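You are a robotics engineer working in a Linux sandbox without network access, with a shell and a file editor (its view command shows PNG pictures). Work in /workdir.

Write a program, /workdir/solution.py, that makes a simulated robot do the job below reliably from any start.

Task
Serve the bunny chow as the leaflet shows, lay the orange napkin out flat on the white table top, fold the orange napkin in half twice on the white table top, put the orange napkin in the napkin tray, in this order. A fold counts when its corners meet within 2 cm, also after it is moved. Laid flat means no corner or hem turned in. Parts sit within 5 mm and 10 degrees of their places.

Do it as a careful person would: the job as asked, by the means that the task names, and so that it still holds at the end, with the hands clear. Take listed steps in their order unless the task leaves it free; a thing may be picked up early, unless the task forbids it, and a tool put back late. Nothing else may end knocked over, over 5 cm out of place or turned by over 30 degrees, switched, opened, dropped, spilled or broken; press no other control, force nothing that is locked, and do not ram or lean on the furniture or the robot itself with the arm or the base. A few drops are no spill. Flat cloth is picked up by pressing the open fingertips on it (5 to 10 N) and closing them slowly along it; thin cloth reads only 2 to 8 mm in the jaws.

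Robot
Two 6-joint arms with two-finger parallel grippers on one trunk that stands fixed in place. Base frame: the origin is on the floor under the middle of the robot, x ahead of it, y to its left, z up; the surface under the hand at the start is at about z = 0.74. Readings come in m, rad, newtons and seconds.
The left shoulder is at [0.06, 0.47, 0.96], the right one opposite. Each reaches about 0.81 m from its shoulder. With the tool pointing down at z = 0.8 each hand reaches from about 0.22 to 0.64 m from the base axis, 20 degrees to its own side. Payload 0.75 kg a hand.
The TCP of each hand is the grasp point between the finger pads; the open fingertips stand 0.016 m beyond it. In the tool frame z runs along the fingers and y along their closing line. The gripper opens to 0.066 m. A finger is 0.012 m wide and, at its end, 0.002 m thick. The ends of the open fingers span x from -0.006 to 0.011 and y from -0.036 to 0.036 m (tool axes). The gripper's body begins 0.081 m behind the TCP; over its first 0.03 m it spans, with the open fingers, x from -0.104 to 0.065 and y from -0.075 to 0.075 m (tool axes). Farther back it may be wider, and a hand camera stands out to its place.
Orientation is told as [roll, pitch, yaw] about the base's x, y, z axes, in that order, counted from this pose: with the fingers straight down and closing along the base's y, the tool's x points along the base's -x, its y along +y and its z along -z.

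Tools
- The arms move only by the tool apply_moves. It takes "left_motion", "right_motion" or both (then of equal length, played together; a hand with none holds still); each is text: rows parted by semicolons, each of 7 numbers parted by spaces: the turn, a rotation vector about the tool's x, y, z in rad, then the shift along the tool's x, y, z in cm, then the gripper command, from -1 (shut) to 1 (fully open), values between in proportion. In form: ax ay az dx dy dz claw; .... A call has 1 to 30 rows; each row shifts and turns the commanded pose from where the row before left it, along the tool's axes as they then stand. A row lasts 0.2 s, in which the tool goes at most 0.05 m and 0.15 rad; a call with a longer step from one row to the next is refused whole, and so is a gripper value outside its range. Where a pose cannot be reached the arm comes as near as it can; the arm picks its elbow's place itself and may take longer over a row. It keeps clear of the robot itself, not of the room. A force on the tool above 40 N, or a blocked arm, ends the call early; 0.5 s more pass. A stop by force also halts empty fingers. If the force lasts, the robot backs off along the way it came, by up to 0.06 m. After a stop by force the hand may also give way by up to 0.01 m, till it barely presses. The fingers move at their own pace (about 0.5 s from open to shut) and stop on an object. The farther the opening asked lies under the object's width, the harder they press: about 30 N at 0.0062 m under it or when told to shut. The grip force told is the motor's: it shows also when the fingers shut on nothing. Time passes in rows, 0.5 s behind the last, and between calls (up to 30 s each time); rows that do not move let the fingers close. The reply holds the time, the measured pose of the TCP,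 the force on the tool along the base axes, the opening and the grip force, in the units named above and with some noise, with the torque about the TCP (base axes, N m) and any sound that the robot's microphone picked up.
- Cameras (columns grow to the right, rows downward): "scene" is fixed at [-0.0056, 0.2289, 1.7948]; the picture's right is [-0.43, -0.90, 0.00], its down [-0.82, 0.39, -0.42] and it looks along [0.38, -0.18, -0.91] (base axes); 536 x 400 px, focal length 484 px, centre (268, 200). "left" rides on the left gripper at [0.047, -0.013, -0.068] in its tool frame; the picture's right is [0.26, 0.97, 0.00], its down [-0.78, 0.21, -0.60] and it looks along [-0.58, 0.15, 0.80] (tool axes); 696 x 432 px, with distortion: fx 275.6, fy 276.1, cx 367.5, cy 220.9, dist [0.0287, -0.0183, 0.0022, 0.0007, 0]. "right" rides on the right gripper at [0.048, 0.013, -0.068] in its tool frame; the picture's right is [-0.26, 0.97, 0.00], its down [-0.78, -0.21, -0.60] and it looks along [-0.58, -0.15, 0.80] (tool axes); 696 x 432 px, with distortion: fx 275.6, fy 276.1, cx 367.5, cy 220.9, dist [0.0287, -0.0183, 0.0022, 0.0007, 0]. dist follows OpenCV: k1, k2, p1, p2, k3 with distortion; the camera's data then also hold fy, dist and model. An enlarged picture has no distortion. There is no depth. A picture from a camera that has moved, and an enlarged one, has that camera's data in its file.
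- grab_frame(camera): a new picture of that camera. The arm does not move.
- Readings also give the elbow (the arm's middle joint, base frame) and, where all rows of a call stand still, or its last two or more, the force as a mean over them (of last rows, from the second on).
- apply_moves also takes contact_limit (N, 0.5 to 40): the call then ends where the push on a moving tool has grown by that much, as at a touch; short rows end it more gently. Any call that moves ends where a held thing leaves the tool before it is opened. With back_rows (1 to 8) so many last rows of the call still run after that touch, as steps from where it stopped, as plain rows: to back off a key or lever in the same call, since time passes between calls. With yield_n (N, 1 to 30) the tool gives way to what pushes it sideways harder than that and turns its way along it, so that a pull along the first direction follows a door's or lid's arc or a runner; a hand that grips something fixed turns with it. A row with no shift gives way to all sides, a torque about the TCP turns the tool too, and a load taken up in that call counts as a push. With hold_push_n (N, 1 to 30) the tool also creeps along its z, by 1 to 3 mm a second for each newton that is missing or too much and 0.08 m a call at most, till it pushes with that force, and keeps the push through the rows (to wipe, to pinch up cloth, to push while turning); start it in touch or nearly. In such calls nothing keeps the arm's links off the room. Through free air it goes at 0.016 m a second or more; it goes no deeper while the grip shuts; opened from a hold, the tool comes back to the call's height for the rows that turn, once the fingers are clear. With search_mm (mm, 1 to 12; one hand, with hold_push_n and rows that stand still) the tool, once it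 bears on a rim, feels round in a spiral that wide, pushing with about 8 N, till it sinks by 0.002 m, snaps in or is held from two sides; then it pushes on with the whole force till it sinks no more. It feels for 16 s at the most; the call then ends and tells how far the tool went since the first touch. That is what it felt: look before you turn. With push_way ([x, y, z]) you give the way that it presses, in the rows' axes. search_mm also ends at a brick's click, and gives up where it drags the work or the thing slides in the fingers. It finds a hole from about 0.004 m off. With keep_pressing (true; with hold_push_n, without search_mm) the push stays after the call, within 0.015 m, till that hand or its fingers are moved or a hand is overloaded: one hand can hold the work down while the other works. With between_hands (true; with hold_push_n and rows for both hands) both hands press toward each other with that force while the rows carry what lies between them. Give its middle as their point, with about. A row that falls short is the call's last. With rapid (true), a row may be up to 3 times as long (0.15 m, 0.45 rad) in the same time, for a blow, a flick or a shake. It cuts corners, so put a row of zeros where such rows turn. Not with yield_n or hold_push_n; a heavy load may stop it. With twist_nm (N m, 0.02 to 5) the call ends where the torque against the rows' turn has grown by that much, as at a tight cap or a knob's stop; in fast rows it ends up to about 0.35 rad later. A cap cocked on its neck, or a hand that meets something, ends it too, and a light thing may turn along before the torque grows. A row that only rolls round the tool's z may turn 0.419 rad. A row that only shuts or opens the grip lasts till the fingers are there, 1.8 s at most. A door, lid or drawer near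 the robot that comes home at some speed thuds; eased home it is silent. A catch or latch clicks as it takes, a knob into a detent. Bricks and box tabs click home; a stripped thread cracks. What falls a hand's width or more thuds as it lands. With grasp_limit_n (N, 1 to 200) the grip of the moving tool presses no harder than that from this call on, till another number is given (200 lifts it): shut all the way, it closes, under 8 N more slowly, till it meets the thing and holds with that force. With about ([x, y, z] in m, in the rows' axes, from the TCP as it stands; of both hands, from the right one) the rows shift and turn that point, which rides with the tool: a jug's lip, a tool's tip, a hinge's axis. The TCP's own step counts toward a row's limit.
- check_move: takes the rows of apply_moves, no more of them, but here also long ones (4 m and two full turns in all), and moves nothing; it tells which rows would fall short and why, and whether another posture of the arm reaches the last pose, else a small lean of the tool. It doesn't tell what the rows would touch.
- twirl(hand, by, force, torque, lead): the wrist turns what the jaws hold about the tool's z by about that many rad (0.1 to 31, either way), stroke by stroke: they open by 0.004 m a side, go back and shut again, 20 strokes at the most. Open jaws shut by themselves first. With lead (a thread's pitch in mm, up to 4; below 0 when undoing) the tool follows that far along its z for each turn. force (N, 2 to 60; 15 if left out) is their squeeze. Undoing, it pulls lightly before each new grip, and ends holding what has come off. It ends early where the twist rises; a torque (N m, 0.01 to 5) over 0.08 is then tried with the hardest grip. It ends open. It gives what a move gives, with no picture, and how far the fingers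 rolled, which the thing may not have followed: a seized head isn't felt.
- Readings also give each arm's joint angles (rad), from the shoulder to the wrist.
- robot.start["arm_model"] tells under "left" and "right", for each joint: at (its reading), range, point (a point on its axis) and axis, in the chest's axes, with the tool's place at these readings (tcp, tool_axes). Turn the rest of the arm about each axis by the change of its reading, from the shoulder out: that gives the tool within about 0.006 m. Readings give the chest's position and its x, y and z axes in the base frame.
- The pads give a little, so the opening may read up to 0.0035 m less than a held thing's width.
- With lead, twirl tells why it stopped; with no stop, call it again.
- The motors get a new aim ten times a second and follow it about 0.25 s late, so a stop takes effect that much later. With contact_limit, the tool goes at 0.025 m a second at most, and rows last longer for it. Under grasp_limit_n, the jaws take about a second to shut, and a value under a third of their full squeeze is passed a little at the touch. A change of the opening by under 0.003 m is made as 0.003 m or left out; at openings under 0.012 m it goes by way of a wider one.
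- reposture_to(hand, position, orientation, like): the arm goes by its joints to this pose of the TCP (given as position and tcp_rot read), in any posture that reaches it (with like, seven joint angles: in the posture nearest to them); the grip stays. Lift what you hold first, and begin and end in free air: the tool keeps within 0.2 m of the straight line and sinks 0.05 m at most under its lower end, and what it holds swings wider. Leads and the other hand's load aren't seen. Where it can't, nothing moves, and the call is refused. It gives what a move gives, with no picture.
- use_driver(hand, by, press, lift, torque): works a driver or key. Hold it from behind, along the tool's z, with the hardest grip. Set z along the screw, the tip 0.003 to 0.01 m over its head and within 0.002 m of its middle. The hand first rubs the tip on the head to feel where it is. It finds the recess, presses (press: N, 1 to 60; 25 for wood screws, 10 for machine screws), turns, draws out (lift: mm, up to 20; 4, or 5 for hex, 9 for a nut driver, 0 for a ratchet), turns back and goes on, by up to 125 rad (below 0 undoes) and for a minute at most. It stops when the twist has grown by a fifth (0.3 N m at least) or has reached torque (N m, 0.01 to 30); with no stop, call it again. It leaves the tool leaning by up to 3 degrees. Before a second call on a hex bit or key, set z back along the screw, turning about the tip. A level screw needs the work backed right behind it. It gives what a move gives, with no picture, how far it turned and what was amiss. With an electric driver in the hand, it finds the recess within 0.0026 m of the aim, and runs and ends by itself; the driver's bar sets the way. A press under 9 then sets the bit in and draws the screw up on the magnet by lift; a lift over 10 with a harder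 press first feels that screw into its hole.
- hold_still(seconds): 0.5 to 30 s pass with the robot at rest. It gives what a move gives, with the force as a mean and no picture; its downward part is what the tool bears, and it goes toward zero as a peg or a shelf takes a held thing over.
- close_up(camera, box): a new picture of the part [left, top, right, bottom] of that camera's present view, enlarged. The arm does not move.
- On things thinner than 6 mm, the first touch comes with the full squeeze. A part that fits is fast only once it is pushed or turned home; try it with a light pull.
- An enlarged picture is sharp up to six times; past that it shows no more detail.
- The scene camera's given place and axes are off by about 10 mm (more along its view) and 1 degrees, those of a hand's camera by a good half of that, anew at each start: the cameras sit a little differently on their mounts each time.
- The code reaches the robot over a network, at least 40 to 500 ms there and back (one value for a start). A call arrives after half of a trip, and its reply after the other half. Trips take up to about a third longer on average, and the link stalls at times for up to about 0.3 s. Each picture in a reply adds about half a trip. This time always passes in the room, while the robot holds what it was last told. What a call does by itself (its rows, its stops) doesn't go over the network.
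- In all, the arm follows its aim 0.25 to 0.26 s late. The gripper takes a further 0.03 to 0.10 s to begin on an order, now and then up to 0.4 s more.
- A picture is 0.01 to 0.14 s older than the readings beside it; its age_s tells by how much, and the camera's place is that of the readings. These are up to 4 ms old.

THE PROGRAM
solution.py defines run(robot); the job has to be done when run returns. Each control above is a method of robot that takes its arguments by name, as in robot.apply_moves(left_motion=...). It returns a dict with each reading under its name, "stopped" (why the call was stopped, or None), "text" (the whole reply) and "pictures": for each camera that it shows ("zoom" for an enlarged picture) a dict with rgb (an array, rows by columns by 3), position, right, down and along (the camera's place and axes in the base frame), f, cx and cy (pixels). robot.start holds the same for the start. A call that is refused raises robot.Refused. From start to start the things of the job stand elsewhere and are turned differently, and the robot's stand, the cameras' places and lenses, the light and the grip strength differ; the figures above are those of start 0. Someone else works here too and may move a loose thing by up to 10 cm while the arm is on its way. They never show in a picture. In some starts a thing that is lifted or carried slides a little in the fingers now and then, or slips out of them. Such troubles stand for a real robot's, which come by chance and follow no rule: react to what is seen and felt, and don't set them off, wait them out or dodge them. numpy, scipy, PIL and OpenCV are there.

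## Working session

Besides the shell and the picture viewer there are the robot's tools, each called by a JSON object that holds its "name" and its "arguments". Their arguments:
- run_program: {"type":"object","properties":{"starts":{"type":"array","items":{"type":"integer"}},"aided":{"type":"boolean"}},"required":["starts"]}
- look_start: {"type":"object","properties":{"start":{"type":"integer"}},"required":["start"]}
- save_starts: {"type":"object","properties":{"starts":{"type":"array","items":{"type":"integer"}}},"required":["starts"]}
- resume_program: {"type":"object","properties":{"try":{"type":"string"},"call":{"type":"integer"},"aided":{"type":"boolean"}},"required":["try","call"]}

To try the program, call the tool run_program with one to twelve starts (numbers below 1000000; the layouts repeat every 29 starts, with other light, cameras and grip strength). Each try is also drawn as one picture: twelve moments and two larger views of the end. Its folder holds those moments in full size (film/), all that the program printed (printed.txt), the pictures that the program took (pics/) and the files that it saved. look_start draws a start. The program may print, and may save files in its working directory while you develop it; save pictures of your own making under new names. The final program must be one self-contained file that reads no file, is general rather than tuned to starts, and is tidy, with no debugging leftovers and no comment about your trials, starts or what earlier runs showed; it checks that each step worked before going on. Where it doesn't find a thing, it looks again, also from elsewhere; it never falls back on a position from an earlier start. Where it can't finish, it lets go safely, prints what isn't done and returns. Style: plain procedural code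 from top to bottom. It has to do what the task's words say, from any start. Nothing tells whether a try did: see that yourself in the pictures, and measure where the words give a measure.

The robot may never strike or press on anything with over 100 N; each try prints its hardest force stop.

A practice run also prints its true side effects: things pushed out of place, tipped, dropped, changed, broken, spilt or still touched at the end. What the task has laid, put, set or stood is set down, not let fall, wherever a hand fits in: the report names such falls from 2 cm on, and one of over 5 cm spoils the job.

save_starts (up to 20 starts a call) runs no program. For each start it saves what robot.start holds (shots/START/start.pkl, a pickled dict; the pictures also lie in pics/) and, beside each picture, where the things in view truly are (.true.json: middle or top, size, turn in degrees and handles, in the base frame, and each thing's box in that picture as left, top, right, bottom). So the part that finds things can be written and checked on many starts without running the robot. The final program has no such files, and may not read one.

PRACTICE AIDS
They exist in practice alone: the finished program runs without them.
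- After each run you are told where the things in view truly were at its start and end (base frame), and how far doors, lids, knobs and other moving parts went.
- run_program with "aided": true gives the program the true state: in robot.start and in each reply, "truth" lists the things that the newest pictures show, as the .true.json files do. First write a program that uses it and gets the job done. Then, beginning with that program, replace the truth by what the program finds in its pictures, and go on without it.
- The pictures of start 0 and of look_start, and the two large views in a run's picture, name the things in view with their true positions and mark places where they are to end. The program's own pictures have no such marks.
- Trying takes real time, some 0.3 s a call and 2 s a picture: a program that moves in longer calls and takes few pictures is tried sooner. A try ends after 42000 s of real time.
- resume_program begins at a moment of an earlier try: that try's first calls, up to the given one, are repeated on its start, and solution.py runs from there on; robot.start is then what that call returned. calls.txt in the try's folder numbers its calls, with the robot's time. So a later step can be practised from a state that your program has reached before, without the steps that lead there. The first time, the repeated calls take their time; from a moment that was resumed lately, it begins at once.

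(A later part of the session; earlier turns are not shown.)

View /workdir/v/a.png

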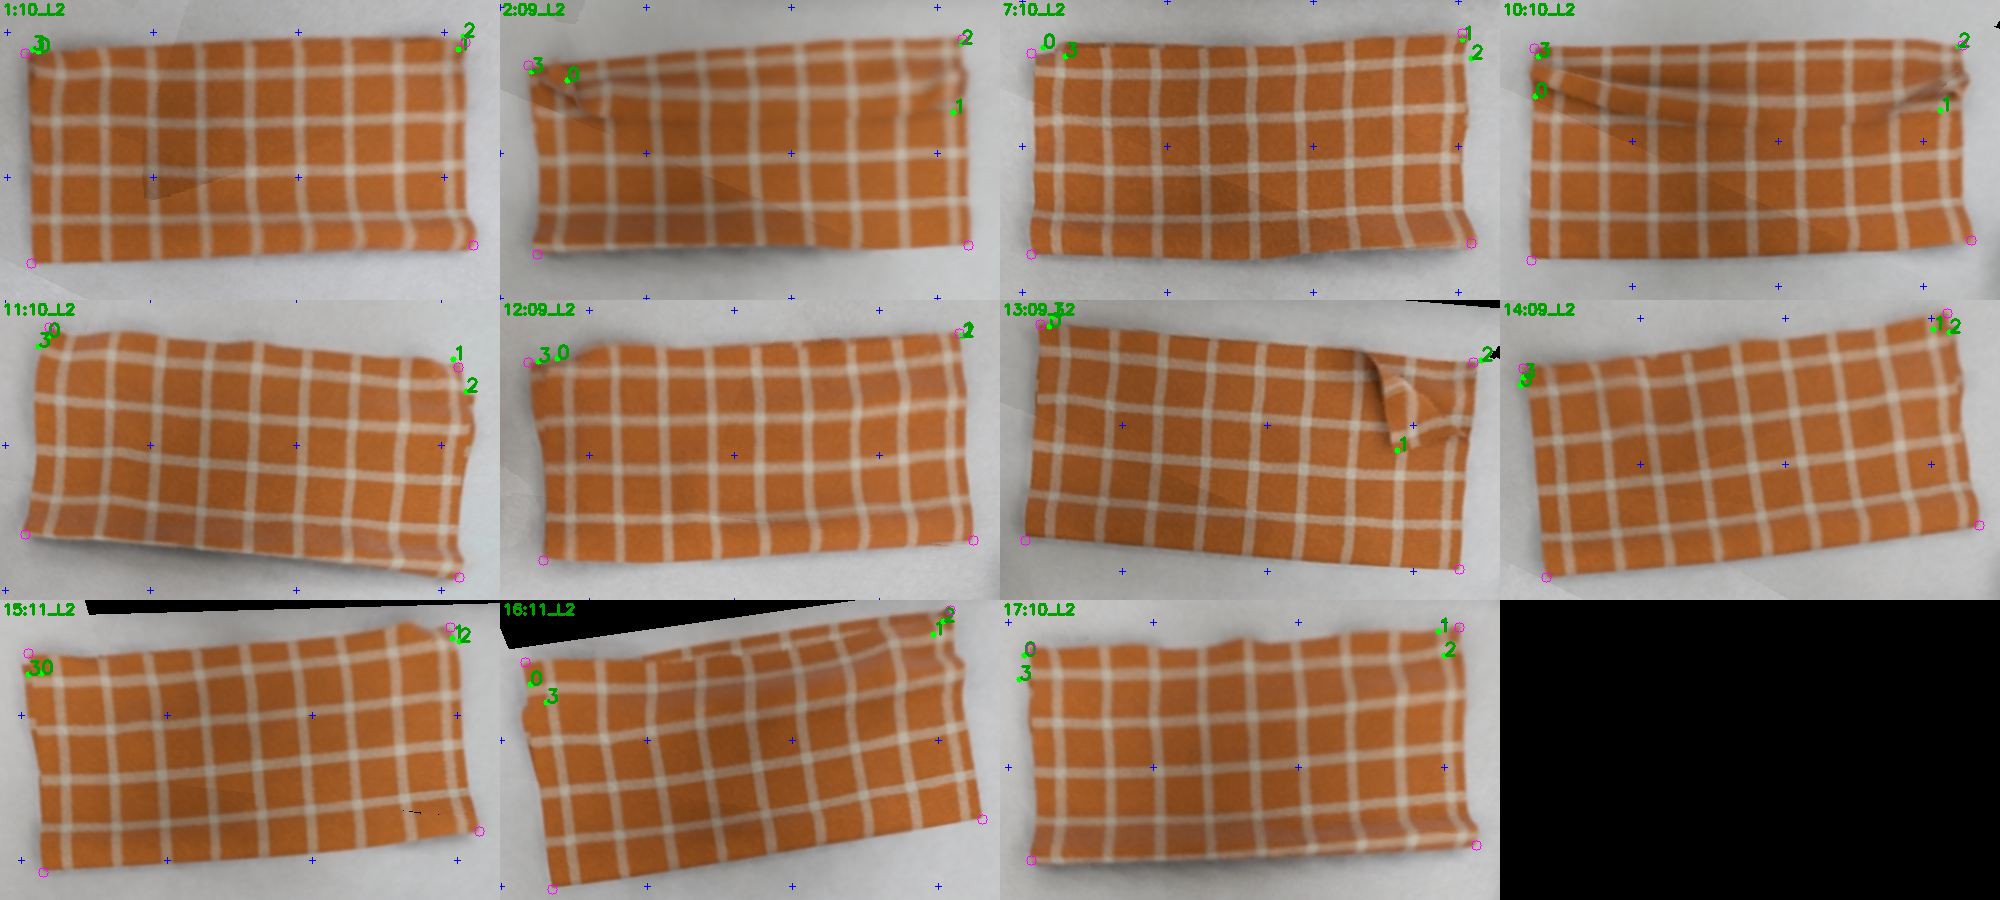

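```bash
cd /workdir && ls && wc -l src/*.py && cat src/p8_fold.py
```

```text
D0.pkl
D15.pkl
D17.pkl
D8.pkl
__pycache__
bak1
build.sh
cal.py
cams4.pkl
dev_hooks.py
dv.py
e1.py
e10.py
e11.py
e12.py
e13.py
e14.py
e15.py
e16.py
e17.py
e18.py
e19.py
e2.py
e20.py
e21.py
e22.py
e23.py
e24.py
e25.py
e26.py
e27.py
e28.py
e29.py
e3.py
e30.py
e31.py
e32.py
e33.py
e34.py
e35.py
e36.py
e37.py
e38.py
e4.py
e5.py
e6.py
e7.py
e8.py
e9.py
ex.py
ex_cloth.py
lay.py
lib.py
lv.py
m.sh
mg.py
mont.py
mt.py
off.py
pics
runs
shots
show.sh
sm.py
solution.py
src
src_bak_1850
src_old_1206
start0
t1.py
t10.py
t11.py
t12.py
t13.py
t14.py
t15.py
t16.py
t17.py
t18.py
t19.py
t2.py
t20.py
t21.py
t22.py
t23.py
t24.py
t25.py
t26.py
t27.py
t28.py
t3.py
t30.py
t31.py
t32.py
t33.py
t4.py
t4b.py
t5.py
t6.py
t7.py
t8.py
t9.py
undef.py
v
xl.py
   285 src/p1_arms.py
   447 src/p2_sight.py
   165 src/p3_survey.py
   125 src/p4_room.py
   457 src/p5_serve.py
    72 src/p6_board.py
   301 src/p7_napkin.py
   243 src/p8_fold.py
    73 src/p9_run.py
  2168 total


# ---------------------------------------------------------------- folding

# A hem is taken with one finger on the cloth and the other on the table beside it.  For one layer and for two: how far
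# inside the hem that finger comes down, the opening, whether the hands face in (1) or out (-1), and their lean.
HEM_GRIPS = {1: (0.045, 0.055, 1, -0.4), 2: (0.045, 0.055, -1, 0.3)}
# The held hem's way down onto the other one: how far short of it, and how high.
FOLD_PATH = ((0.14, 0.116), (0.103, 0.082), (0.077, 0.048))
DROP = 0.022
# How far short of the other hem the hands stop, for one layer and for two; by then they have drawn the upper half taut.
PULL_END = {1: 0.025, 2: 0.04}
# The grip that carries the folded napkin: how far inside its closed corner, and the opening.
CORNER_GRIP = (0.05, 0.06)
TRAY_LEVEL = 0.011


def fold_pose(hand, layers, corner, forward, ahead, height, opening=0.0, beside=0.02):
    """The pose and cost of a hand that is so far ahead of this corner, in the direction of the fold."""
    facing, lean = HEM_GRIPS[layers][2:]
    inward = SIDE[hand] * np.sign(forward[0]) * np.array([forward[1], -forward[0]])
    return cloth_pose(hand, corner[:2] + ahead * forward + beside * inward, height, heading(facing * inward), opening, lean)


def tipped(pose, forward, angle):
    """This pose, rolled so that the finger that is behind in this direction is the lower one."""
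    return pose + [0, 0, 0, angle * np.sign(attitude(pose)[:2, 1] @ forward), 0, 0]


def hem_pose(hand, layers, corner, forward):
    """The pose and cost of the grip at this corner, tipped so that the outer finger bears on the table."""
    inside, opening = HEM_GRIPS[layers][:2]
    pose, cost = fold_pose(hand, layers, corner, forward, inside - opening / 2, 0.0, opening)
    return tipped(pose, forward, 0.025 * layers), cost


def plan_fold(corners, layers):
    """The corners to lift and those to lay them on, by hand, and the direction: away from the robot or towards it."""
    plans = []
    for first, second, extra in (([1, 2], [0, 3], 0.0), ([0, 3], [1, 2], 2.0)):
        lift, land = dict(zip(HANDS, corners[first])), dict(zip(HANDS, corners[second]))
        forward = unit((corners[second] - corners[first])[:, :2].sum(0))
        cost = sum(hem_pose(hand, layers, lift[hand], forward)[1] + 50 * (lift[hand][0] < 0.257)
                   + fold_pose(hand, layers, land[hand], forward, -0.022, DROP)[1] for hand in HANDS)
        plans.append((cost + extra, lift, land, forward))
    print('   fold costs', [round(p[0], 1) for p in plans])  #D
    return min(plans, key=lambda plan: plan[0])[1:]


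def left_behind(hand, point, forward):
    """True if cloth is seen lying on the table where this hand has lifted its corner from."""
    points = at_height(laid(grid((-0.012, -0.02), (0.016, 0.021), 0.004), np.r_[point, heading(forward)]), TABLE + 0.002)
    view = look(hand)
    like = from_above([view], [likeness(view, "cloth")], points)
    print('   behind', hand, np.nanmean(like).round(2), np.isnan(like).mean().round(2))  #D
    return np.nan_to_num(like).mean() > 0.25


def drop_hem(layers, corners, forward, start, end):
    """Let go of the hem a little above its place, moving on meanwhile, so that it uncurls as it sinks."""
    steps = zip(np.linspace(start, end, 4), (0.0, 0.044, 0.044, 0.044))
    rows = [{hand: np.r_[fold_pose(hand, layers, corners[hand], forward, ahead, DROP)[0], opening] for hand in HANDS} for ahead, opening in steps]
    play({hand: [row[hand] for row in rows] for hand in HANDS})
    set_opening(HANDS, 0.044)
    lift_off(HANDS)


def brush(layers, corners, forward, behind, beside):
    """One finger of each hand pins the napkin, so far behind these corners, while the other brushes the hem out and presses it down."""
    def row(hand, opening, tip):
        pose = fold_pose(hand, layers, corners[hand], forward, 0.03 - behind, 0.002 * layers + abs(tip) * opening / 2, OPENING, beside)[0]
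        return np.r_[tipped(pose, forward, tip) + np.r_[(opening / 2 - 0.03) * forward, 0, 0, 0, 0], opening]

    start = {hand: row(hand, 0.013, 0.04)[:6] for hand in HANDS}
    glide({hand: raised(pose, 0.05) for hand, pose in start.items()}, pace=0.015, opening=0.013)
    lower(start, [0.028, 0.012, 0.003])
    press(HANDS, 5.0, 0.012)
    play({hand: [row(hand, opening, 0.04) for opening in np.linspace(0.02, 0.064, 8)] for hand in HANDS})
    meet('   brushed'); snap('brushed', 'right')  #D
    play({hand: [row(hand, 0.064, tip) for tip in (0.02, -0.02, -0.06)] for hand in HANDS})
    lift_off(HANDS)
    meet('   off')  #D


def smooth_fold(layers, forward):
    """The pinch leaves the laid hem curled back: brush it out flat."""
    views = see_napkin()
    if views is not None:
        hem = dict(zip(HANDS, spread_corners(views)[[0, 3] if forward[0] > 0 else [1, 2]]))
        across = unit(hem["left"][:2] - hem["right"][:2])
        forward = np.sign(forward[0]) * np.array([across[1], -across[0]])
        hover({hand: fold_pose(hand, layers, hem[hand], forward, -0.04, 0.0, OPENING)[0] for hand in HANDS})
        for behind, beside in ((0.08, 0.03), (0.07, 0.018)):
            brush(layers, hem, forward, behind, beside)


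def fold(corners, layers):
    """Take one end of the napkin by its two corners and lay it over on the other end.  Gives the direction, or None."""
    lift, land, forward = plan_fold(corners, layers)
    inside, opening = HEM_GRIPS[layers][:2]
    meet('FOLD %d %s' % (layers, forward.round(2)), forward)  #D
    hover({hand: hem_pose(hand, layers, lift[hand], forward)[0] for hand in HANDS})
    lift = {hand: closer_corner(hand, lift[hand]) for hand in HANDS}
    if any(corner is None for corner in lift.values()):
        return None

    def carry(ends, path):
        glide_pair([{hand: fold_pose(hand, layers, ends[hand], forward, ahead, height)[0] for hand in HANDS} for ahead, height in path])
        return holds(HANDS)

    held = pinch({hand: hem_pose(hand, layers, lift[hand], forward)[0] for hand in HANDS}, opening, 4.0 + 4 * layers)
    meet('   pinched'); snap('pinched', 'left')  #D
    # The closing fingers draw the whole napkin towards them.
    land = {hand: land[hand] - np.r_[(opening / 2 - 0.004) * forward, 0, 0] for hand in HANDS}
    taken = {hand: where(hand)[:2] for hand in HANDS}
    held = held and carry(lift, [(0.085, 0.07)])
    meet('   lifted')  #D
    held = held and not any([left_behind(hand, taken[hand], forward) for hand in HANDS])
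    if not (held and carry(land, [(-short, height) for short, height in FOLD_PATH[:1]])):
        carry(lift, [(0.06, 0.065), (0.02, DROP)])
        drop_hem(layers, lift, forward, 0.015, -0.005)
        return None
    meet('   apex')  #D
    carry(land, [(-short, height) for short, height in FOLD_PATH[1:]])
    for hand in HANDS:
        found = find_corners([look(hand)], land[hand][:2], 0.03)
        found = found[np.abs(wrap(found[:, 2] - land[hand][2])) < 0.5]
        print('   land', hand, (found[:1] - land[hand]).round(3))  #D
        land[hand] = found[0] if len(found) else land[hand]
    carry(land, [(-0.055, DROP)])
    meet('   down'); snap('down', 'left')  #D
    carry(land, [(-PULL_END[layers], DROP)])
    meet('   pulled'); nap('     ')  #D
    drop_hem(layers, land, forward, 0.004 - PULL_END[layers], 0.025 - PULL_END[layers])
    meet('   dropped'); snap('dropped', 'left')  #D
    JOB["cloth"] = (land["left"] + land["right"])[:2] / 2 - 0.06 * forward + circle(0.1)
    JOB['fw'] = forward; checkpoint('drop%d' % layers)  #D
    smooth_fold(layers, forward)
    return forward


def turn_strip(forward):
    """Turn the once folded napkin a quarter round on the table, its fold to the left, with a fingertip of each hand."""
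    start, sign = cloth_box(), np.sign(forward[0])
    end = np.r_[JOB["spot"][0] + 0.004, min(JOB["spot"][1], 0.0), -sign * np.pi / 2]
    places = [start + share * (end - start) for share in np.linspace(0, 1, 7)]
    slide([{hand: cloth_pose(hand, laid([0.0, SIDE[hand] * 0.12], place), 0.0, place[2] + sign * np.pi / 2)[0] for hand in HANDS} for place in places])
    JOB["cloth"] = end[:2] + circle(0.1)


def lies_in_layers(layers):
    """Look at the napkin.  Gives its corners if it lies as a clean rectangle of so many layers, else None."""
    views = see_napkin()
    if views is None:
        return None
    corners = spread_corners(views)
    sides = np.sort(length(corners[:, :2] - np.roll(corners[:, :2], 1, 0)))
    excess = sides - NAPKIN / np.repeat([min(layers, 2), max(layers / 2, 1)], 2)
    nap('L%d share %.3f %s %s' % (layers, cloth_share(), corners[:, 3].round(2), (excess * 1e3).round())); topmap('L%d' % layers, views, cloth_box()[:2], marks=corners[:, :2])  #D
    return corners if excess.min() > -0.03 and excess.max() < 0.016 and 0.88 < layers * cloth_share() < 1.08 else None


def fold_surely(corners, layers):
    """Fold the napkin, taking it anew where a grip fails.  Gives the direction once the fold is seen to be good, else None."""
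    for _ in range(3):
        forward = fold(corners, layers)
        if forward is not None:
            return None if lies_in_layers(2 * layers) is None else forward
        corners = lies_in_layers(layers)
        if corners is None:
            break
    return None


def closed_corner(forward):
    """The corner of the twice folded napkin where both folds meet, and the way out from it."""
    box = cloth_box()
    outward = heading(np.array([-np.sign(forward[0]), 1.0]))
    outward = outward + wrap(box[2] + np.pi / 4 - outward, np.pi / 2)
    reach = own_frame(np.r_[box[:2], outward - np.pi / 4], JOB["cloth"])
    tip = [np.median(reach[(reach[:, k] > 0.05) & (np.abs(reach[:, 1 - k] - 0.03) < 0.025), k]) for k in (0, 1)]
    return laid(tip, np.r_[box[:2], outward - np.pi / 4]), outward


def plan_carry(hand, tip, outward):
    """The poses of the grip on the closed corner, and of its way over the tray's corner and down inside."""
    plans = []
    for entry, flip in combinations(PLACE["tray"][2] + np.pi / 4 + np.arange(4) * np.pi / 2, [-np.pi / 2, np.pi / 2]):
        entry = np.pi / 2 + wrap(entry - np.pi / 2)
        grip, cost = cloth_pose(hand, tip - (CORNER_GRIP[0] - CORNER_GRIP[1] / 2) * way(outward), 0.0, outward + flip, CORNER_GRIP[1])
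        steps = [cloth_pose(hand, PLACE["tray"][:2] + ahead * way(entry), height, entry + flip)
                 for ahead, height in ((-0.13, 0.08), (0.025, 0.07), (0.072, 0.02))]
        poses = [tipped(grip, -way(outward), 0.1), raised(grip, 0.05) + np.r_[0.02 * way(outward), 0, 0, 0, 0]] + [pose for pose, _ in steps]
        cost += sum(cost for _, cost in steps) + 3 * abs(entry - np.pi / 2) + 3 * abs(entry - outward) + 50 * (abs(poses[2][5] - grip[5]) > np.pi)
        plans.append((cost, poses))
    print('   carry costs', [round(p[0]) for p in plans], 'out %.0f' % np.degrees(outward), PLACE['tray'])  #D
    return min(plans, key=lambda plan: plan[0])[1]


def see_in_tray():
    """Look into the tray.  Gives the outline of the napkin there, or None."""
    views = [look_at("left", PLACE["tray"][:2] + [ahead, 0.0], 0.33) for ahead in (0.02, -0.06)]
    measure(views[1], "tray", 0.0)
    points = at_height(grid(PLACE["tray"][:2] - 0.18, PLACE["tray"][:2] + 0.18, 0.002), TABLE + TRAY_LEVEL)
    JOB["cloth"] = largest_piece(np.nan_to_num(from_above(views, [likeness(view, "cloth on wood") for view in views], points)) > 0.5, points)
    topmap('tray', views, PLACE['tray'], .16, marks=[] if JOB['cloth'] is None else JOB['cloth'][::15]); rel('TRAY')  #D
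    return JOB["cloth"]


def square_in_tray():
    """Slide the napkin under two fingertips until it lies within the tray's rim.  True once it is seen to."""
    for tries_left in (3, 2, 1, 0):
        if see_in_tray() is None:
            return False
        box, reach = cloth_box(), np.abs(own_frame(PLACE["tray"], JOB["cloth"])).max()
        print('   in tray', own_frame(PLACE['tray'], box[:2]).round(3), np.degrees(wrap(PLACE["tray"][2] - box[2], np.pi / 2)).round(), reach.round(3))  #D
        if reach < 0.092 or not tries_left:
            return reach < 0.1
        start = np.r_[at_height(box, TABLE + TRAY_LEVEL), 0.0, 0.0, 0.0]
        end = np.r_[at_height(PLACE["tray"], TABLE + TRAY_LEVEL), 0.0, 0.0, wrap(PLACE["tray"][2] - box[2], np.pi / 2)]
        slide([{"left": pose} for pose in np.linspace(start, end, 3)], OPENING)


def put_in_tray(forward):
    """Take the folded napkin by its closed corner, which keeps its layers together, and draw it into the tray."""
    hand = "left"
    measure(look_at(hand, PLACE["tray"], 0.3), "tray", 0.14)
    if see_napkin() is None:
        return False
    grip, *route = plan_carry(hand, *closed_corner(forward))
    print('   carry', np.array([grip, *route]).round(3).tolist()); rel('   start')  #D
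    hover({hand: grip})
    if not pinch({hand: grip}, CORNER_GRIP[1], 12.0):
        smooth_down({hand: grip})
        return False
    rel('   pinched')  #D
    glide({hand: route[:2]}, pace=0.015)
    rel('   rim'); snap('rim', 'left')  #D
    glide({hand: route[2:]}, pace=0.015)
    rel('   in')  #D
    set_opening([hand], 0.04, 3)
    lift_off([hand])
    return square_in_tray()
```

```bash
cd /workdir && cat src/p1_arms.py && cat src/p9_run.py && cat ex.py e38.py
```

```text
"""Serve the bunny chow, spread the napkin, fold it twice and put it in its tray.

Lengths are in metres, angles in radians.  A pose of a hand is
[x, y, z, roll, pitch, yaw], with x, y, z the point between its fingertips.
"""
import cv2
import numpy as np
from scipy import ndimage
from scipy.optimize import least_squares
from scipy.spatial.transform import Rotation

HANDS = ("left", "right")
SIDE = {"left": 1.0, "right": -1.0}
TABLE = 0.74
OPENING = 0.066
TIP = np.array([0.0035, 0.0, 0.016])
DOWN = np.diag([-1.0, 1.0, -1.0])
FLANGE = np.array([[0.0, 0.0, 1.0], [0.0, 1.0, 0.0], [-1.0, 0.0, 0.0]])
UPPER_ARM, ELBOW_BEND, FOREARM, WRIST = np.hypot(0.3, 0.06), np.arctan2(0.06, 0.3), 0.3, 0.2
JOINT_LOW = np.array([-2.9, -1.7, 0.2, -2.0, 0.22, -2.9])
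JOINT_HIGH = np.array([2.9, 1.15, 2.95, 2.0, 2.1, 2.9])
# A first guess of how far each joint trails its command when it runs backward and forward.
TRAIL = np.array([[-0.002, -0.015, -0.008, -0.002, -0.005, -0.002], [0.002, 0.0, 0.0, 0.002, 0.0, 0.002]])

JOB = {}     # the robot, its last reply and the steps that are done
ARM = {}     # for each hand: its calibration and what it was last told
PLACE = {}   # for each thing: [x, y, yaw], as last seen
LEVEL = {}   # for each thing that is not on the table top itself: the height of its underside


# ---------------------------------------------------------------- geometry

def turn(axis, angle):
    """Rotation matrices about the x (0), y (1) or z (2) axis."""
    angle = np.asarray(angle, float)
    i, j = (axis + 1) % 3, (axis + 2) % 3
    m = np.zeros(angle.shape + (3, 3))
    m[..., axis, axis] = 1.0
    m[..., i, i] = m[..., j, j] = np.cos(angle)
    m[..., j, i] = np.sin(angle)
    m[..., i, j] = -np.sin(angle)
    return m


def spin(vector):
    return Rotation.from_rotvec(vector).as_matrix()


def spin_of(matrix):
    return Rotation.from_matrix(matrix).as_rotvec()


def wrap(angle, period=2 * np.pi):
    return (angle + period / 2) % period - period / 2


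def length(v):
    return np.linalg.norm(v, axis=-1)


def unit(v):
    return v / np.maximum(length(v), 1e-9)[..., None]


def heading(v):
    return np.arctan2(v[..., 1], v[..., 0])


def way(angle):
    return np.stack([np.cos(angle), np.sin(angle)], -1)


def at_height(xy, z):
    xy = np.asarray(xy, float)[..., :2]
    return np.concatenate([xy, np.broadcast_to(z, xy.shape[:-1])[..., None]], -1)


def attitude(pose):
    """The tool's axes (as columns) at these poses."""
    return turn(2, pose[..., 5]) @ turn(1, pose[..., 4]) @ turn(0, pose[..., 3]) @ DOWN


def make_pose(hand, point, axes):
    """The pose with this point and these axes, its yaw on the turn the wrist can take."""
    pose = np.r_[point, Rotation.from_matrix(axes @ DOWN).as_euler("xyz")]
    outward = bearing(hand, point)
    pose[5] = outward + wrap(pose[5] - outward)
    return pose


def raised(pose, by):
    return pose + np.array([0, 0, by, 0, 0, 0])


def other(hand):
    return "right" if hand == "left" else "left"


# ---------------------------------------------------------------- arms

def bearing(hand, point):
    return heading(np.asarray(point)[..., :2] - ARM[hand]["shoulder"][:2])


def forward(hand, q):
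    """TCP and tool axes for these joint angles."""
    waist = turn(2, q[..., 0])
    upper = waist @ turn(1, q[..., 1] + ELBOW_BEND)
    fore = waist @ turn(1, q[..., 1] + q[..., 2] - np.pi / 2)
    axes = fore @ turn(0, q[..., 3]) @ turn(1, q[..., 4]) @ turn(0, q[..., 5]) @ FLANGE
    tcp = UPPER_ARM * upper[..., 2] + FOREARM * fore[..., 0] + WRIST * axes[..., 2]
    return ARM[hand]["shoulder"] + tcp, axes


def inverse(hand, tcp, axes, longest=UPPER_ARM + FOREARM - 1e-4):
    """Joint angles, elbow up; a pose beyond reach gives the arm stretched towards it."""
    w = tcp - WRIST * axes[..., 2] - ARM[hand]["shoulder"]
    span = np.minimum(length(w), longest)
    rise = np.arctan2(length(w[..., :2]), w[..., 2])
    upper = rise - np.arccos((UPPER_ARM ** 2 + span ** 2 - FOREARM ** 2) / (2 * UPPER_ARM * span))
    fore = np.arctan2(UPPER_ARM * np.cos(upper) - span * np.cos(rise),
                      span * np.sin(rise) - UPPER_ARM * np.sin(upper))
    m = np.swapaxes(turn(2, heading(w)) @ turn(1, fore), -1, -2) @ axes @ FLANGE.T
    return np.stack([heading(w), upper - ELBOW_BEND, fore - upper + ELBOW_BEND + np.pi / 2,
                     np.arctan2(m[..., 1, 0], -m[..., 2, 0]), np.arccos(np.clip(m[..., 0, 0], -1, 1)),
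                     np.arctan2(m[..., 0, 1], m[..., 0, 2])], -1)


def joints_for(hand, pose):
    """The joint readings at which the fingertips truly are at this pose."""
    fault, axes = ARM[hand]["fault"], attitude(pose)
    return inverse(hand, pose[..., :3] - axes @ TIP - fault[6:9], axes, 0.602) - fault[:6]


def true_tool(hand, q, fault):
    """True TCP and axes at these readings.  A fault holds the six joint offsets,
    the shift of the arm's foot, and the shift and turn of the hand's camera."""
    tcp, axes = forward(hand, q + fault[:6])
    return tcp + fault[6:9], axes


def reachable(hand, pose):
    q = joints_for(hand, pose)
    bend = q[..., 2] + ARM[hand]["fault"][2]
    return ((q > JOINT_LOW) & (q < JOINT_HIGH)).all(-1) & (bend > 0.46)


def read_tool(hand, reply):
    angles = np.r_[0.0, 0.0, 0.0, reply[hand + "_tcp_rot"]]
    return np.array(reply[hand + "_position"], float), attitude(angles)


def read_joints(hand):
    return inverse(hand, *read_tool(hand, JOB["reply"]))


def where(hand):
    """The pose at which the fingertips are now."""
    tcp, axes = true_tool(hand, read_joints(hand), ARM[hand]["fault"])
    return make_pose(hand, tcp + axes @ TIP, axes)


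def gap(hand):
    return JOB["reply"][hand + "_finger_gap"]


def begin(robot):
    for state in (JOB, ARM, PLACE, LEVEL):
        state.clear()
    JOB.update(robot=robot, reply=robot.start, done=[])
    for hand in HANDS:
        tcp, axes = read_tool(hand, robot.start)
        picture = robot.start["pictures"][hand]
        shoulder = np.add(robot.start["chest position"], robot.start["arm_model"][hand]["point"][1])
        ARM[hand] = dict(shoulder=shoulder, fault=np.zeros(15), lead=np.zeros(6), trail=TRAIL.copy(), aim=(tcp, axes),
                         opening=gap(hand), white=None, drifted=True,
                         mount=(axes.T @ (picture["position"] - tcp), axes.T @ camera_axes(picture)))
        ARM[hand]["goal"] = where(hand)


def learn_trail(hand, commands, before):
    """Note how far the joints that ran in this move trail their commands."""
    q = read_joints(hand)
    last_step = commands[-1] - commands[max(len(commands) - 4, 0)]
    for trail, sign in zip(ARM[hand]["trail"], (-1, 1)):
        ran = (sign * (q - before) > 0.008) & (sign * last_step > 0.003)
        trail += 0.35 * np.clip(commands[-1] - q - trail, -0.015, 0.015) * ran


def play(paths, **options):
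    """Run rows of [pose, opening] for one or both hands.  True if nothing stopped them."""
    count = max(len(path) for path in paths.values())
    for first in range(0, count, 30):
        motions, commands = {}, {}
        for hand, path in paths.items():
            arm = ARM[hand]
            part = np.asarray(path)[np.minimum(np.arange(first, min(first + 30, count)), len(path) - 1)]
            commands[hand] = np.vstack([inverse(hand, *arm["aim"]), joints_for(hand, part[:, :6]) + arm["lead"]])
            aims = [arm["aim"], *zip(*forward(hand, commands[hand][1:]))]
            rows = [np.r_[spin_of(a.T @ b), a.T @ (q - p) * 100, np.clip(2 * opening / OPENING - 1, -1, 1)]
                    for (p, a), (q, b), opening in zip(aims, aims[1:], part[:, 6])]
            motions[hand + "_motion"] = ";".join(" ".join("%.5f" % v for v in row) for row in rows)
            arm.update(aim=aims[-1], goal=part[-1, :6], opening=part[-1, 6])
        before = {hand: read_joints(hand) for hand in paths}
        reply = JOB["reply"] = JOB["robot"].apply_moves(**motions, **options)
        for hand in paths:
            if reply["stopped"] or "hold_push_n" in options or any(key.startswith(hand + " hand") for key in reply):
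                ARM[hand].update(aim=read_tool(hand, reply), goal=where(hand), lead=np.zeros(6), drifted=True)
            else:
                learn_trail(hand, commands[hand], before[hand])
        if reply["stopped"]:
            return False
    return True


def line(start, end, count, opening):
    """Rows from one pose to another that set off and arrive gently."""
    s = np.arange(1, count + 1) / count
    s = 0.5 * s + 0.25 * (1 - np.cos(np.pi * s))
    return np.c_[start + s[:, None] * (end - start), np.full(count, opening)]


def glide(routes, pace=0.03, opening=None, fine=False, **options):
    """Take the hands together through their lists of poses, by pace per row.
    A fine move keeps the lead that was learnt against the joints' friction."""
    routes = {hand: np.vstack([ARM[hand]["goal"], route]) for hand, route in routes.items()}
    paths = {hand: [] for hand in routes}
    for leg in range(max(len(route) for route in routes.values()) - 1):
        ends = {hand: route[np.minimum([leg, leg + 1], len(route) - 1)] for hand, route in routes.items()}
        count = max(max(length(b[:3] - a[:3]) / pace, length(b[3:] - a[3:]) / min(0.1, 5 * pace))
                    for a, b in ends.values())
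        for hand, (a, b) in ends.items():
            width = ARM[hand]["opening"] if opening is None else opening
            paths[hand].extend(line(a, b, int(count) + 1, width))
    if not fine:
        for hand in routes:
            ARM[hand]["lead"] = np.zeros(6)
    return play(paths, **options)


def creep(poses, pace=0.008):
    """A short, exact move: the command runs ahead of each joint by as much as that joint will trail it."""
    for hand, pose in poses.items():
        arm, q = ARM[hand], read_joints(hand)
        to_go, lag = joints_for(hand, pose) - q, inverse(hand, *arm["aim"]) - q
        back, forth = 0.7 * arm["trail"] + 0.3 * arm["trail"].mean(0)
        lead = np.where(to_go > 0.0015, np.maximum(lag, forth), np.where(to_go < -0.0015, np.minimum(lag, back), lag))
        arm["lead"] = np.clip(lead, -0.06, 0.06)
    return glide(poses, pace, fine=True)


def trim(hands, within, tries=3):
    """Correct these hands sideways, at the height they have got to."""
    for _ in range(tries):
        misses = {hand: where(hand) - ARM[hand]["goal"] for hand in hands}
        astray = {hand: raised(ARM[hand]["goal"], miss[2]) for hand, miss in misses.items()
                  if length(miss[:2]) > within or length(wrap(miss[3:])) > 0.02}
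        if not astray:
            return
        creep(astray)


def renew_aim(hand):
    """After a touch the commanded pose is known only roughly: set it anew, in free air."""
    arm = ARM[hand]
    if arm["drifted"]:
        tcp, axes = arm["aim"]
        try:
            JOB["reply"] = JOB["robot"].reposture_to(
                hand=hand, position=tcp.tolist(), like=JOB["reply"][hand + "_joint angles"],
                orientation=Rotation.from_matrix(axes @ DOWN).as_euler("xyz").tolist())
            arm["drifted"] = False
        except JOB["robot"].Refused:
            pass


def set_opening(hands, opening, rows=1, **options):
    """Move the fingers to this opening in so many rows, with the hands still."""
    steps = np.arange(1, rows + 1) / rows
    return play({hand: [np.r_[ARM[hand]["goal"], gap(hand) + s * (opening - gap(hand))] for s in steps]
                 for hand in hands}, **options)


def rest_pose(hand):
    return np.array([0.3, 0.46 * SIDE[hand], 1.0, 0.0, 0.0, 0.0])


# ---------------------------------------------------------------- the job

NAPKIN_STEPS = ("napkin laid flat", "first fold", "second fold", "napkin in the tray")


def serve_all():
    """Look over the table and put the parts on the board in the leaflet's order.  True if all sit there."""
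    views = survey(0.0) or survey(0.03) or survey(-0.04)
    if not views:
        return False
    find_things(views[:6])
    JOB["home"] = PLACE["board"].copy()
    draw_out_board()
    for name in SEATS:
        JOB['tag'] = name  #D
        if not serve(name):
            return False
        JOB["done"].append(name)
    checkpoint('served')  #D
    return True


def fold_twice():
    """Spread the napkin and fold it twice.  Gives the direction of the last fold, or None."""
    JOB["done"] = list(SEATS)
    corners = lay_flat()
    if corners is None:
        return None
    JOB["done"].append("napkin laid flat")
    JOB['Q'] = corners; checkpoint('flat')  #D
    forward = fold_surely(corners, 1)
    if forward is None:
        return None
    JOB['fw'] = forward; checkpoint('f1')  #D
    turn_strip(forward)
    corners = lies_in_layers(2)
    if corners is None:
        return None
    JOB["done"].append("first fold")
    JOB['Q'] = corners; checkpoint('turned')  #D
    return fold_surely(corners, 2)


def do_napkin():
    JOB["spot"] = napkin_spot()
    print('NAPKIN spot', JOB['spot'], JOB['edge'], PLACE.get('leaflet'), PLACE['tray'])  #D
    make_room()
    checkpoint('room')  #D
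    forward = fold_twice()
    if forward is None:
        return
    JOB["done"].append("second fold")
    JOB['fw'] = forward; checkpoint('f2')  #D
    if put_in_tray(forward):
        JOB["done"].append("napkin in the tray")
    checkpoint('tray')  #D
    if slide_board(JOB["home"]):
        JOB["done"].append("board back in its place")


def run(robot):
    begin(robot)
    for hand in HANDS:
        renew_aim(hand)
    if serve_all():
        do_napkin()
    for hand in HANDS:
        park(hand)
    missing = [step for step in (*SEATS, *NAPKIN_STEPS, "board back in its place") if step not in JOB["done"]]
    if missing:
        print("Not done:", ", ".join(missing))
def resume(robot, base, tag):
    restore(robot, base + '_' + _os.getcwd().split('_')[-1], tag); _DEV['n'] = 0
def nap(tag=''):
    n = truth('orange napkin'); C = np.array(n['own_corners'])
    print(tag, ' '.join('%d,%d,%d' % (c[0] * 1e3, c[1] * 1e3, round(c[2] * 1e3 - 740)) for c in C), 'open', n['lies_open'], 'top', round(n['top_z'] * 1e3 - 740), 'd01,12,23,30,02,13', [int(round(1000*np.linalg.norm(C[a] - C[b]))) for a,b in ((0,1),(1,2),(2,3),(3,0),(0,2),(1,3))]); return C
def top(name='top'):
    vs=see_napkin();nap(name);Q=spread_corners(vs);topmap(name,vs,cloth_box()[:2],marks=Q[:,:2]);print('   Q',Q[:,3].round(2),(length(Q[:,:2]-np.roll(Q[:,:2],1,0))*1e3).round(),'area %.3f'%(cv2.contourArea((JOB['cloth']*1e3).astype(np.float32))/298**2));return vs,Q
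def RUN(): return int(_os.getcwd().split('/')[-1][:3])
def rel(tag=''):
    n=truth('orange napkin');C=np.array(n['own_corners']);D=length(C[:,None]-C[None])
    u=unit(C[:,:2].mean(0)-np.array(n['centre'][:2]));a=heading(u)+np.pi/4;R=(C-C[3]);R[:,:2]=np.c_[R[:,:2]@way(a),R[:,:2]@way(a+np.pi/2)]
    print(tag,'max %d'%round(D.max()*1e3),'rel',' '.join('%d,%d,%d'%tuple(np.round(r*1e3)) for r in R[:3]),'c3',(C[3]*1e3-[0,0,740]).round(),'open',n['lies_open'],'top',round(n['top_z']*1e3-740))
def meet(tag,fw=None):
    """each lifted corner less the corner that it is to meet: ahead, to the left, up"""
    n=truth('orange napkin');C=np.array(n['own_corners'])
    if fw is not None:
        o=np.argsort(C[:,:2]@fw);lf=np.array([-fw[1],fw[0]]);P=[(i,[j for j in o[2:] if (i-j)%2][0] if length(C[o[0]]-C[o[1]])<.1 else min(o[2:],key=lambda j:abs((C[j]-C[i])[:2]@lf))) for i in sorted(o[:2],key=lambda i:-C[i,1] if length(C[o[0]]-C[o[1]])>.1 else C[i,2])]
        _DEV['meet']=(fw,lf,P);nap(tag);return
    fw,lf,P=_DEV['meet']
    print(tag,' '.join('%d>%d: %d,%d,%d'%(i,j,round((C[i]-C[j])[:2]@fw*1e3),round((C[i]-C[j])[:2]@lf*1e3),round((C[i]-C[j])[2]*1e3)) for i,j in P),'open',n['lies_open'],'top',round(n['top_z']*1e3-740))
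_lil=lies_in_layers
def lies_in_layers(layers):
    global spread_corners
    sc=spread_corners;got=[]
    def keep(v): got.append(sc(v));return got[-1]
    spread_corners=keep
    try: r=_lil(layers)
    finally: spread_corners=sc
    print('   CHECK',layers,'ok' if r is not None else 'BAD')
    if layers==4: rel('F2')
    return got[-1] if got else None
_lay=lay_flat
def lay_flat():
    r=_lay()
    if r is None:
        print('LAY FAILED');checkpoint('layfail');v=see_napkin()
        if v and cloth_share()>.88: return spread_corners(v)
    return r
_tighten=tighten
def tighten(c):
    checkpoint('pull%d'%_DEV['calls']);_tighten(c)
_run=run
def run(robot):
    try: _run(robot)
    finally:
        print('END',JOB['done'],JOB['reply']['time'])
        for n in JOB['done'][:6]: seat_truth(n)
        dump()
```

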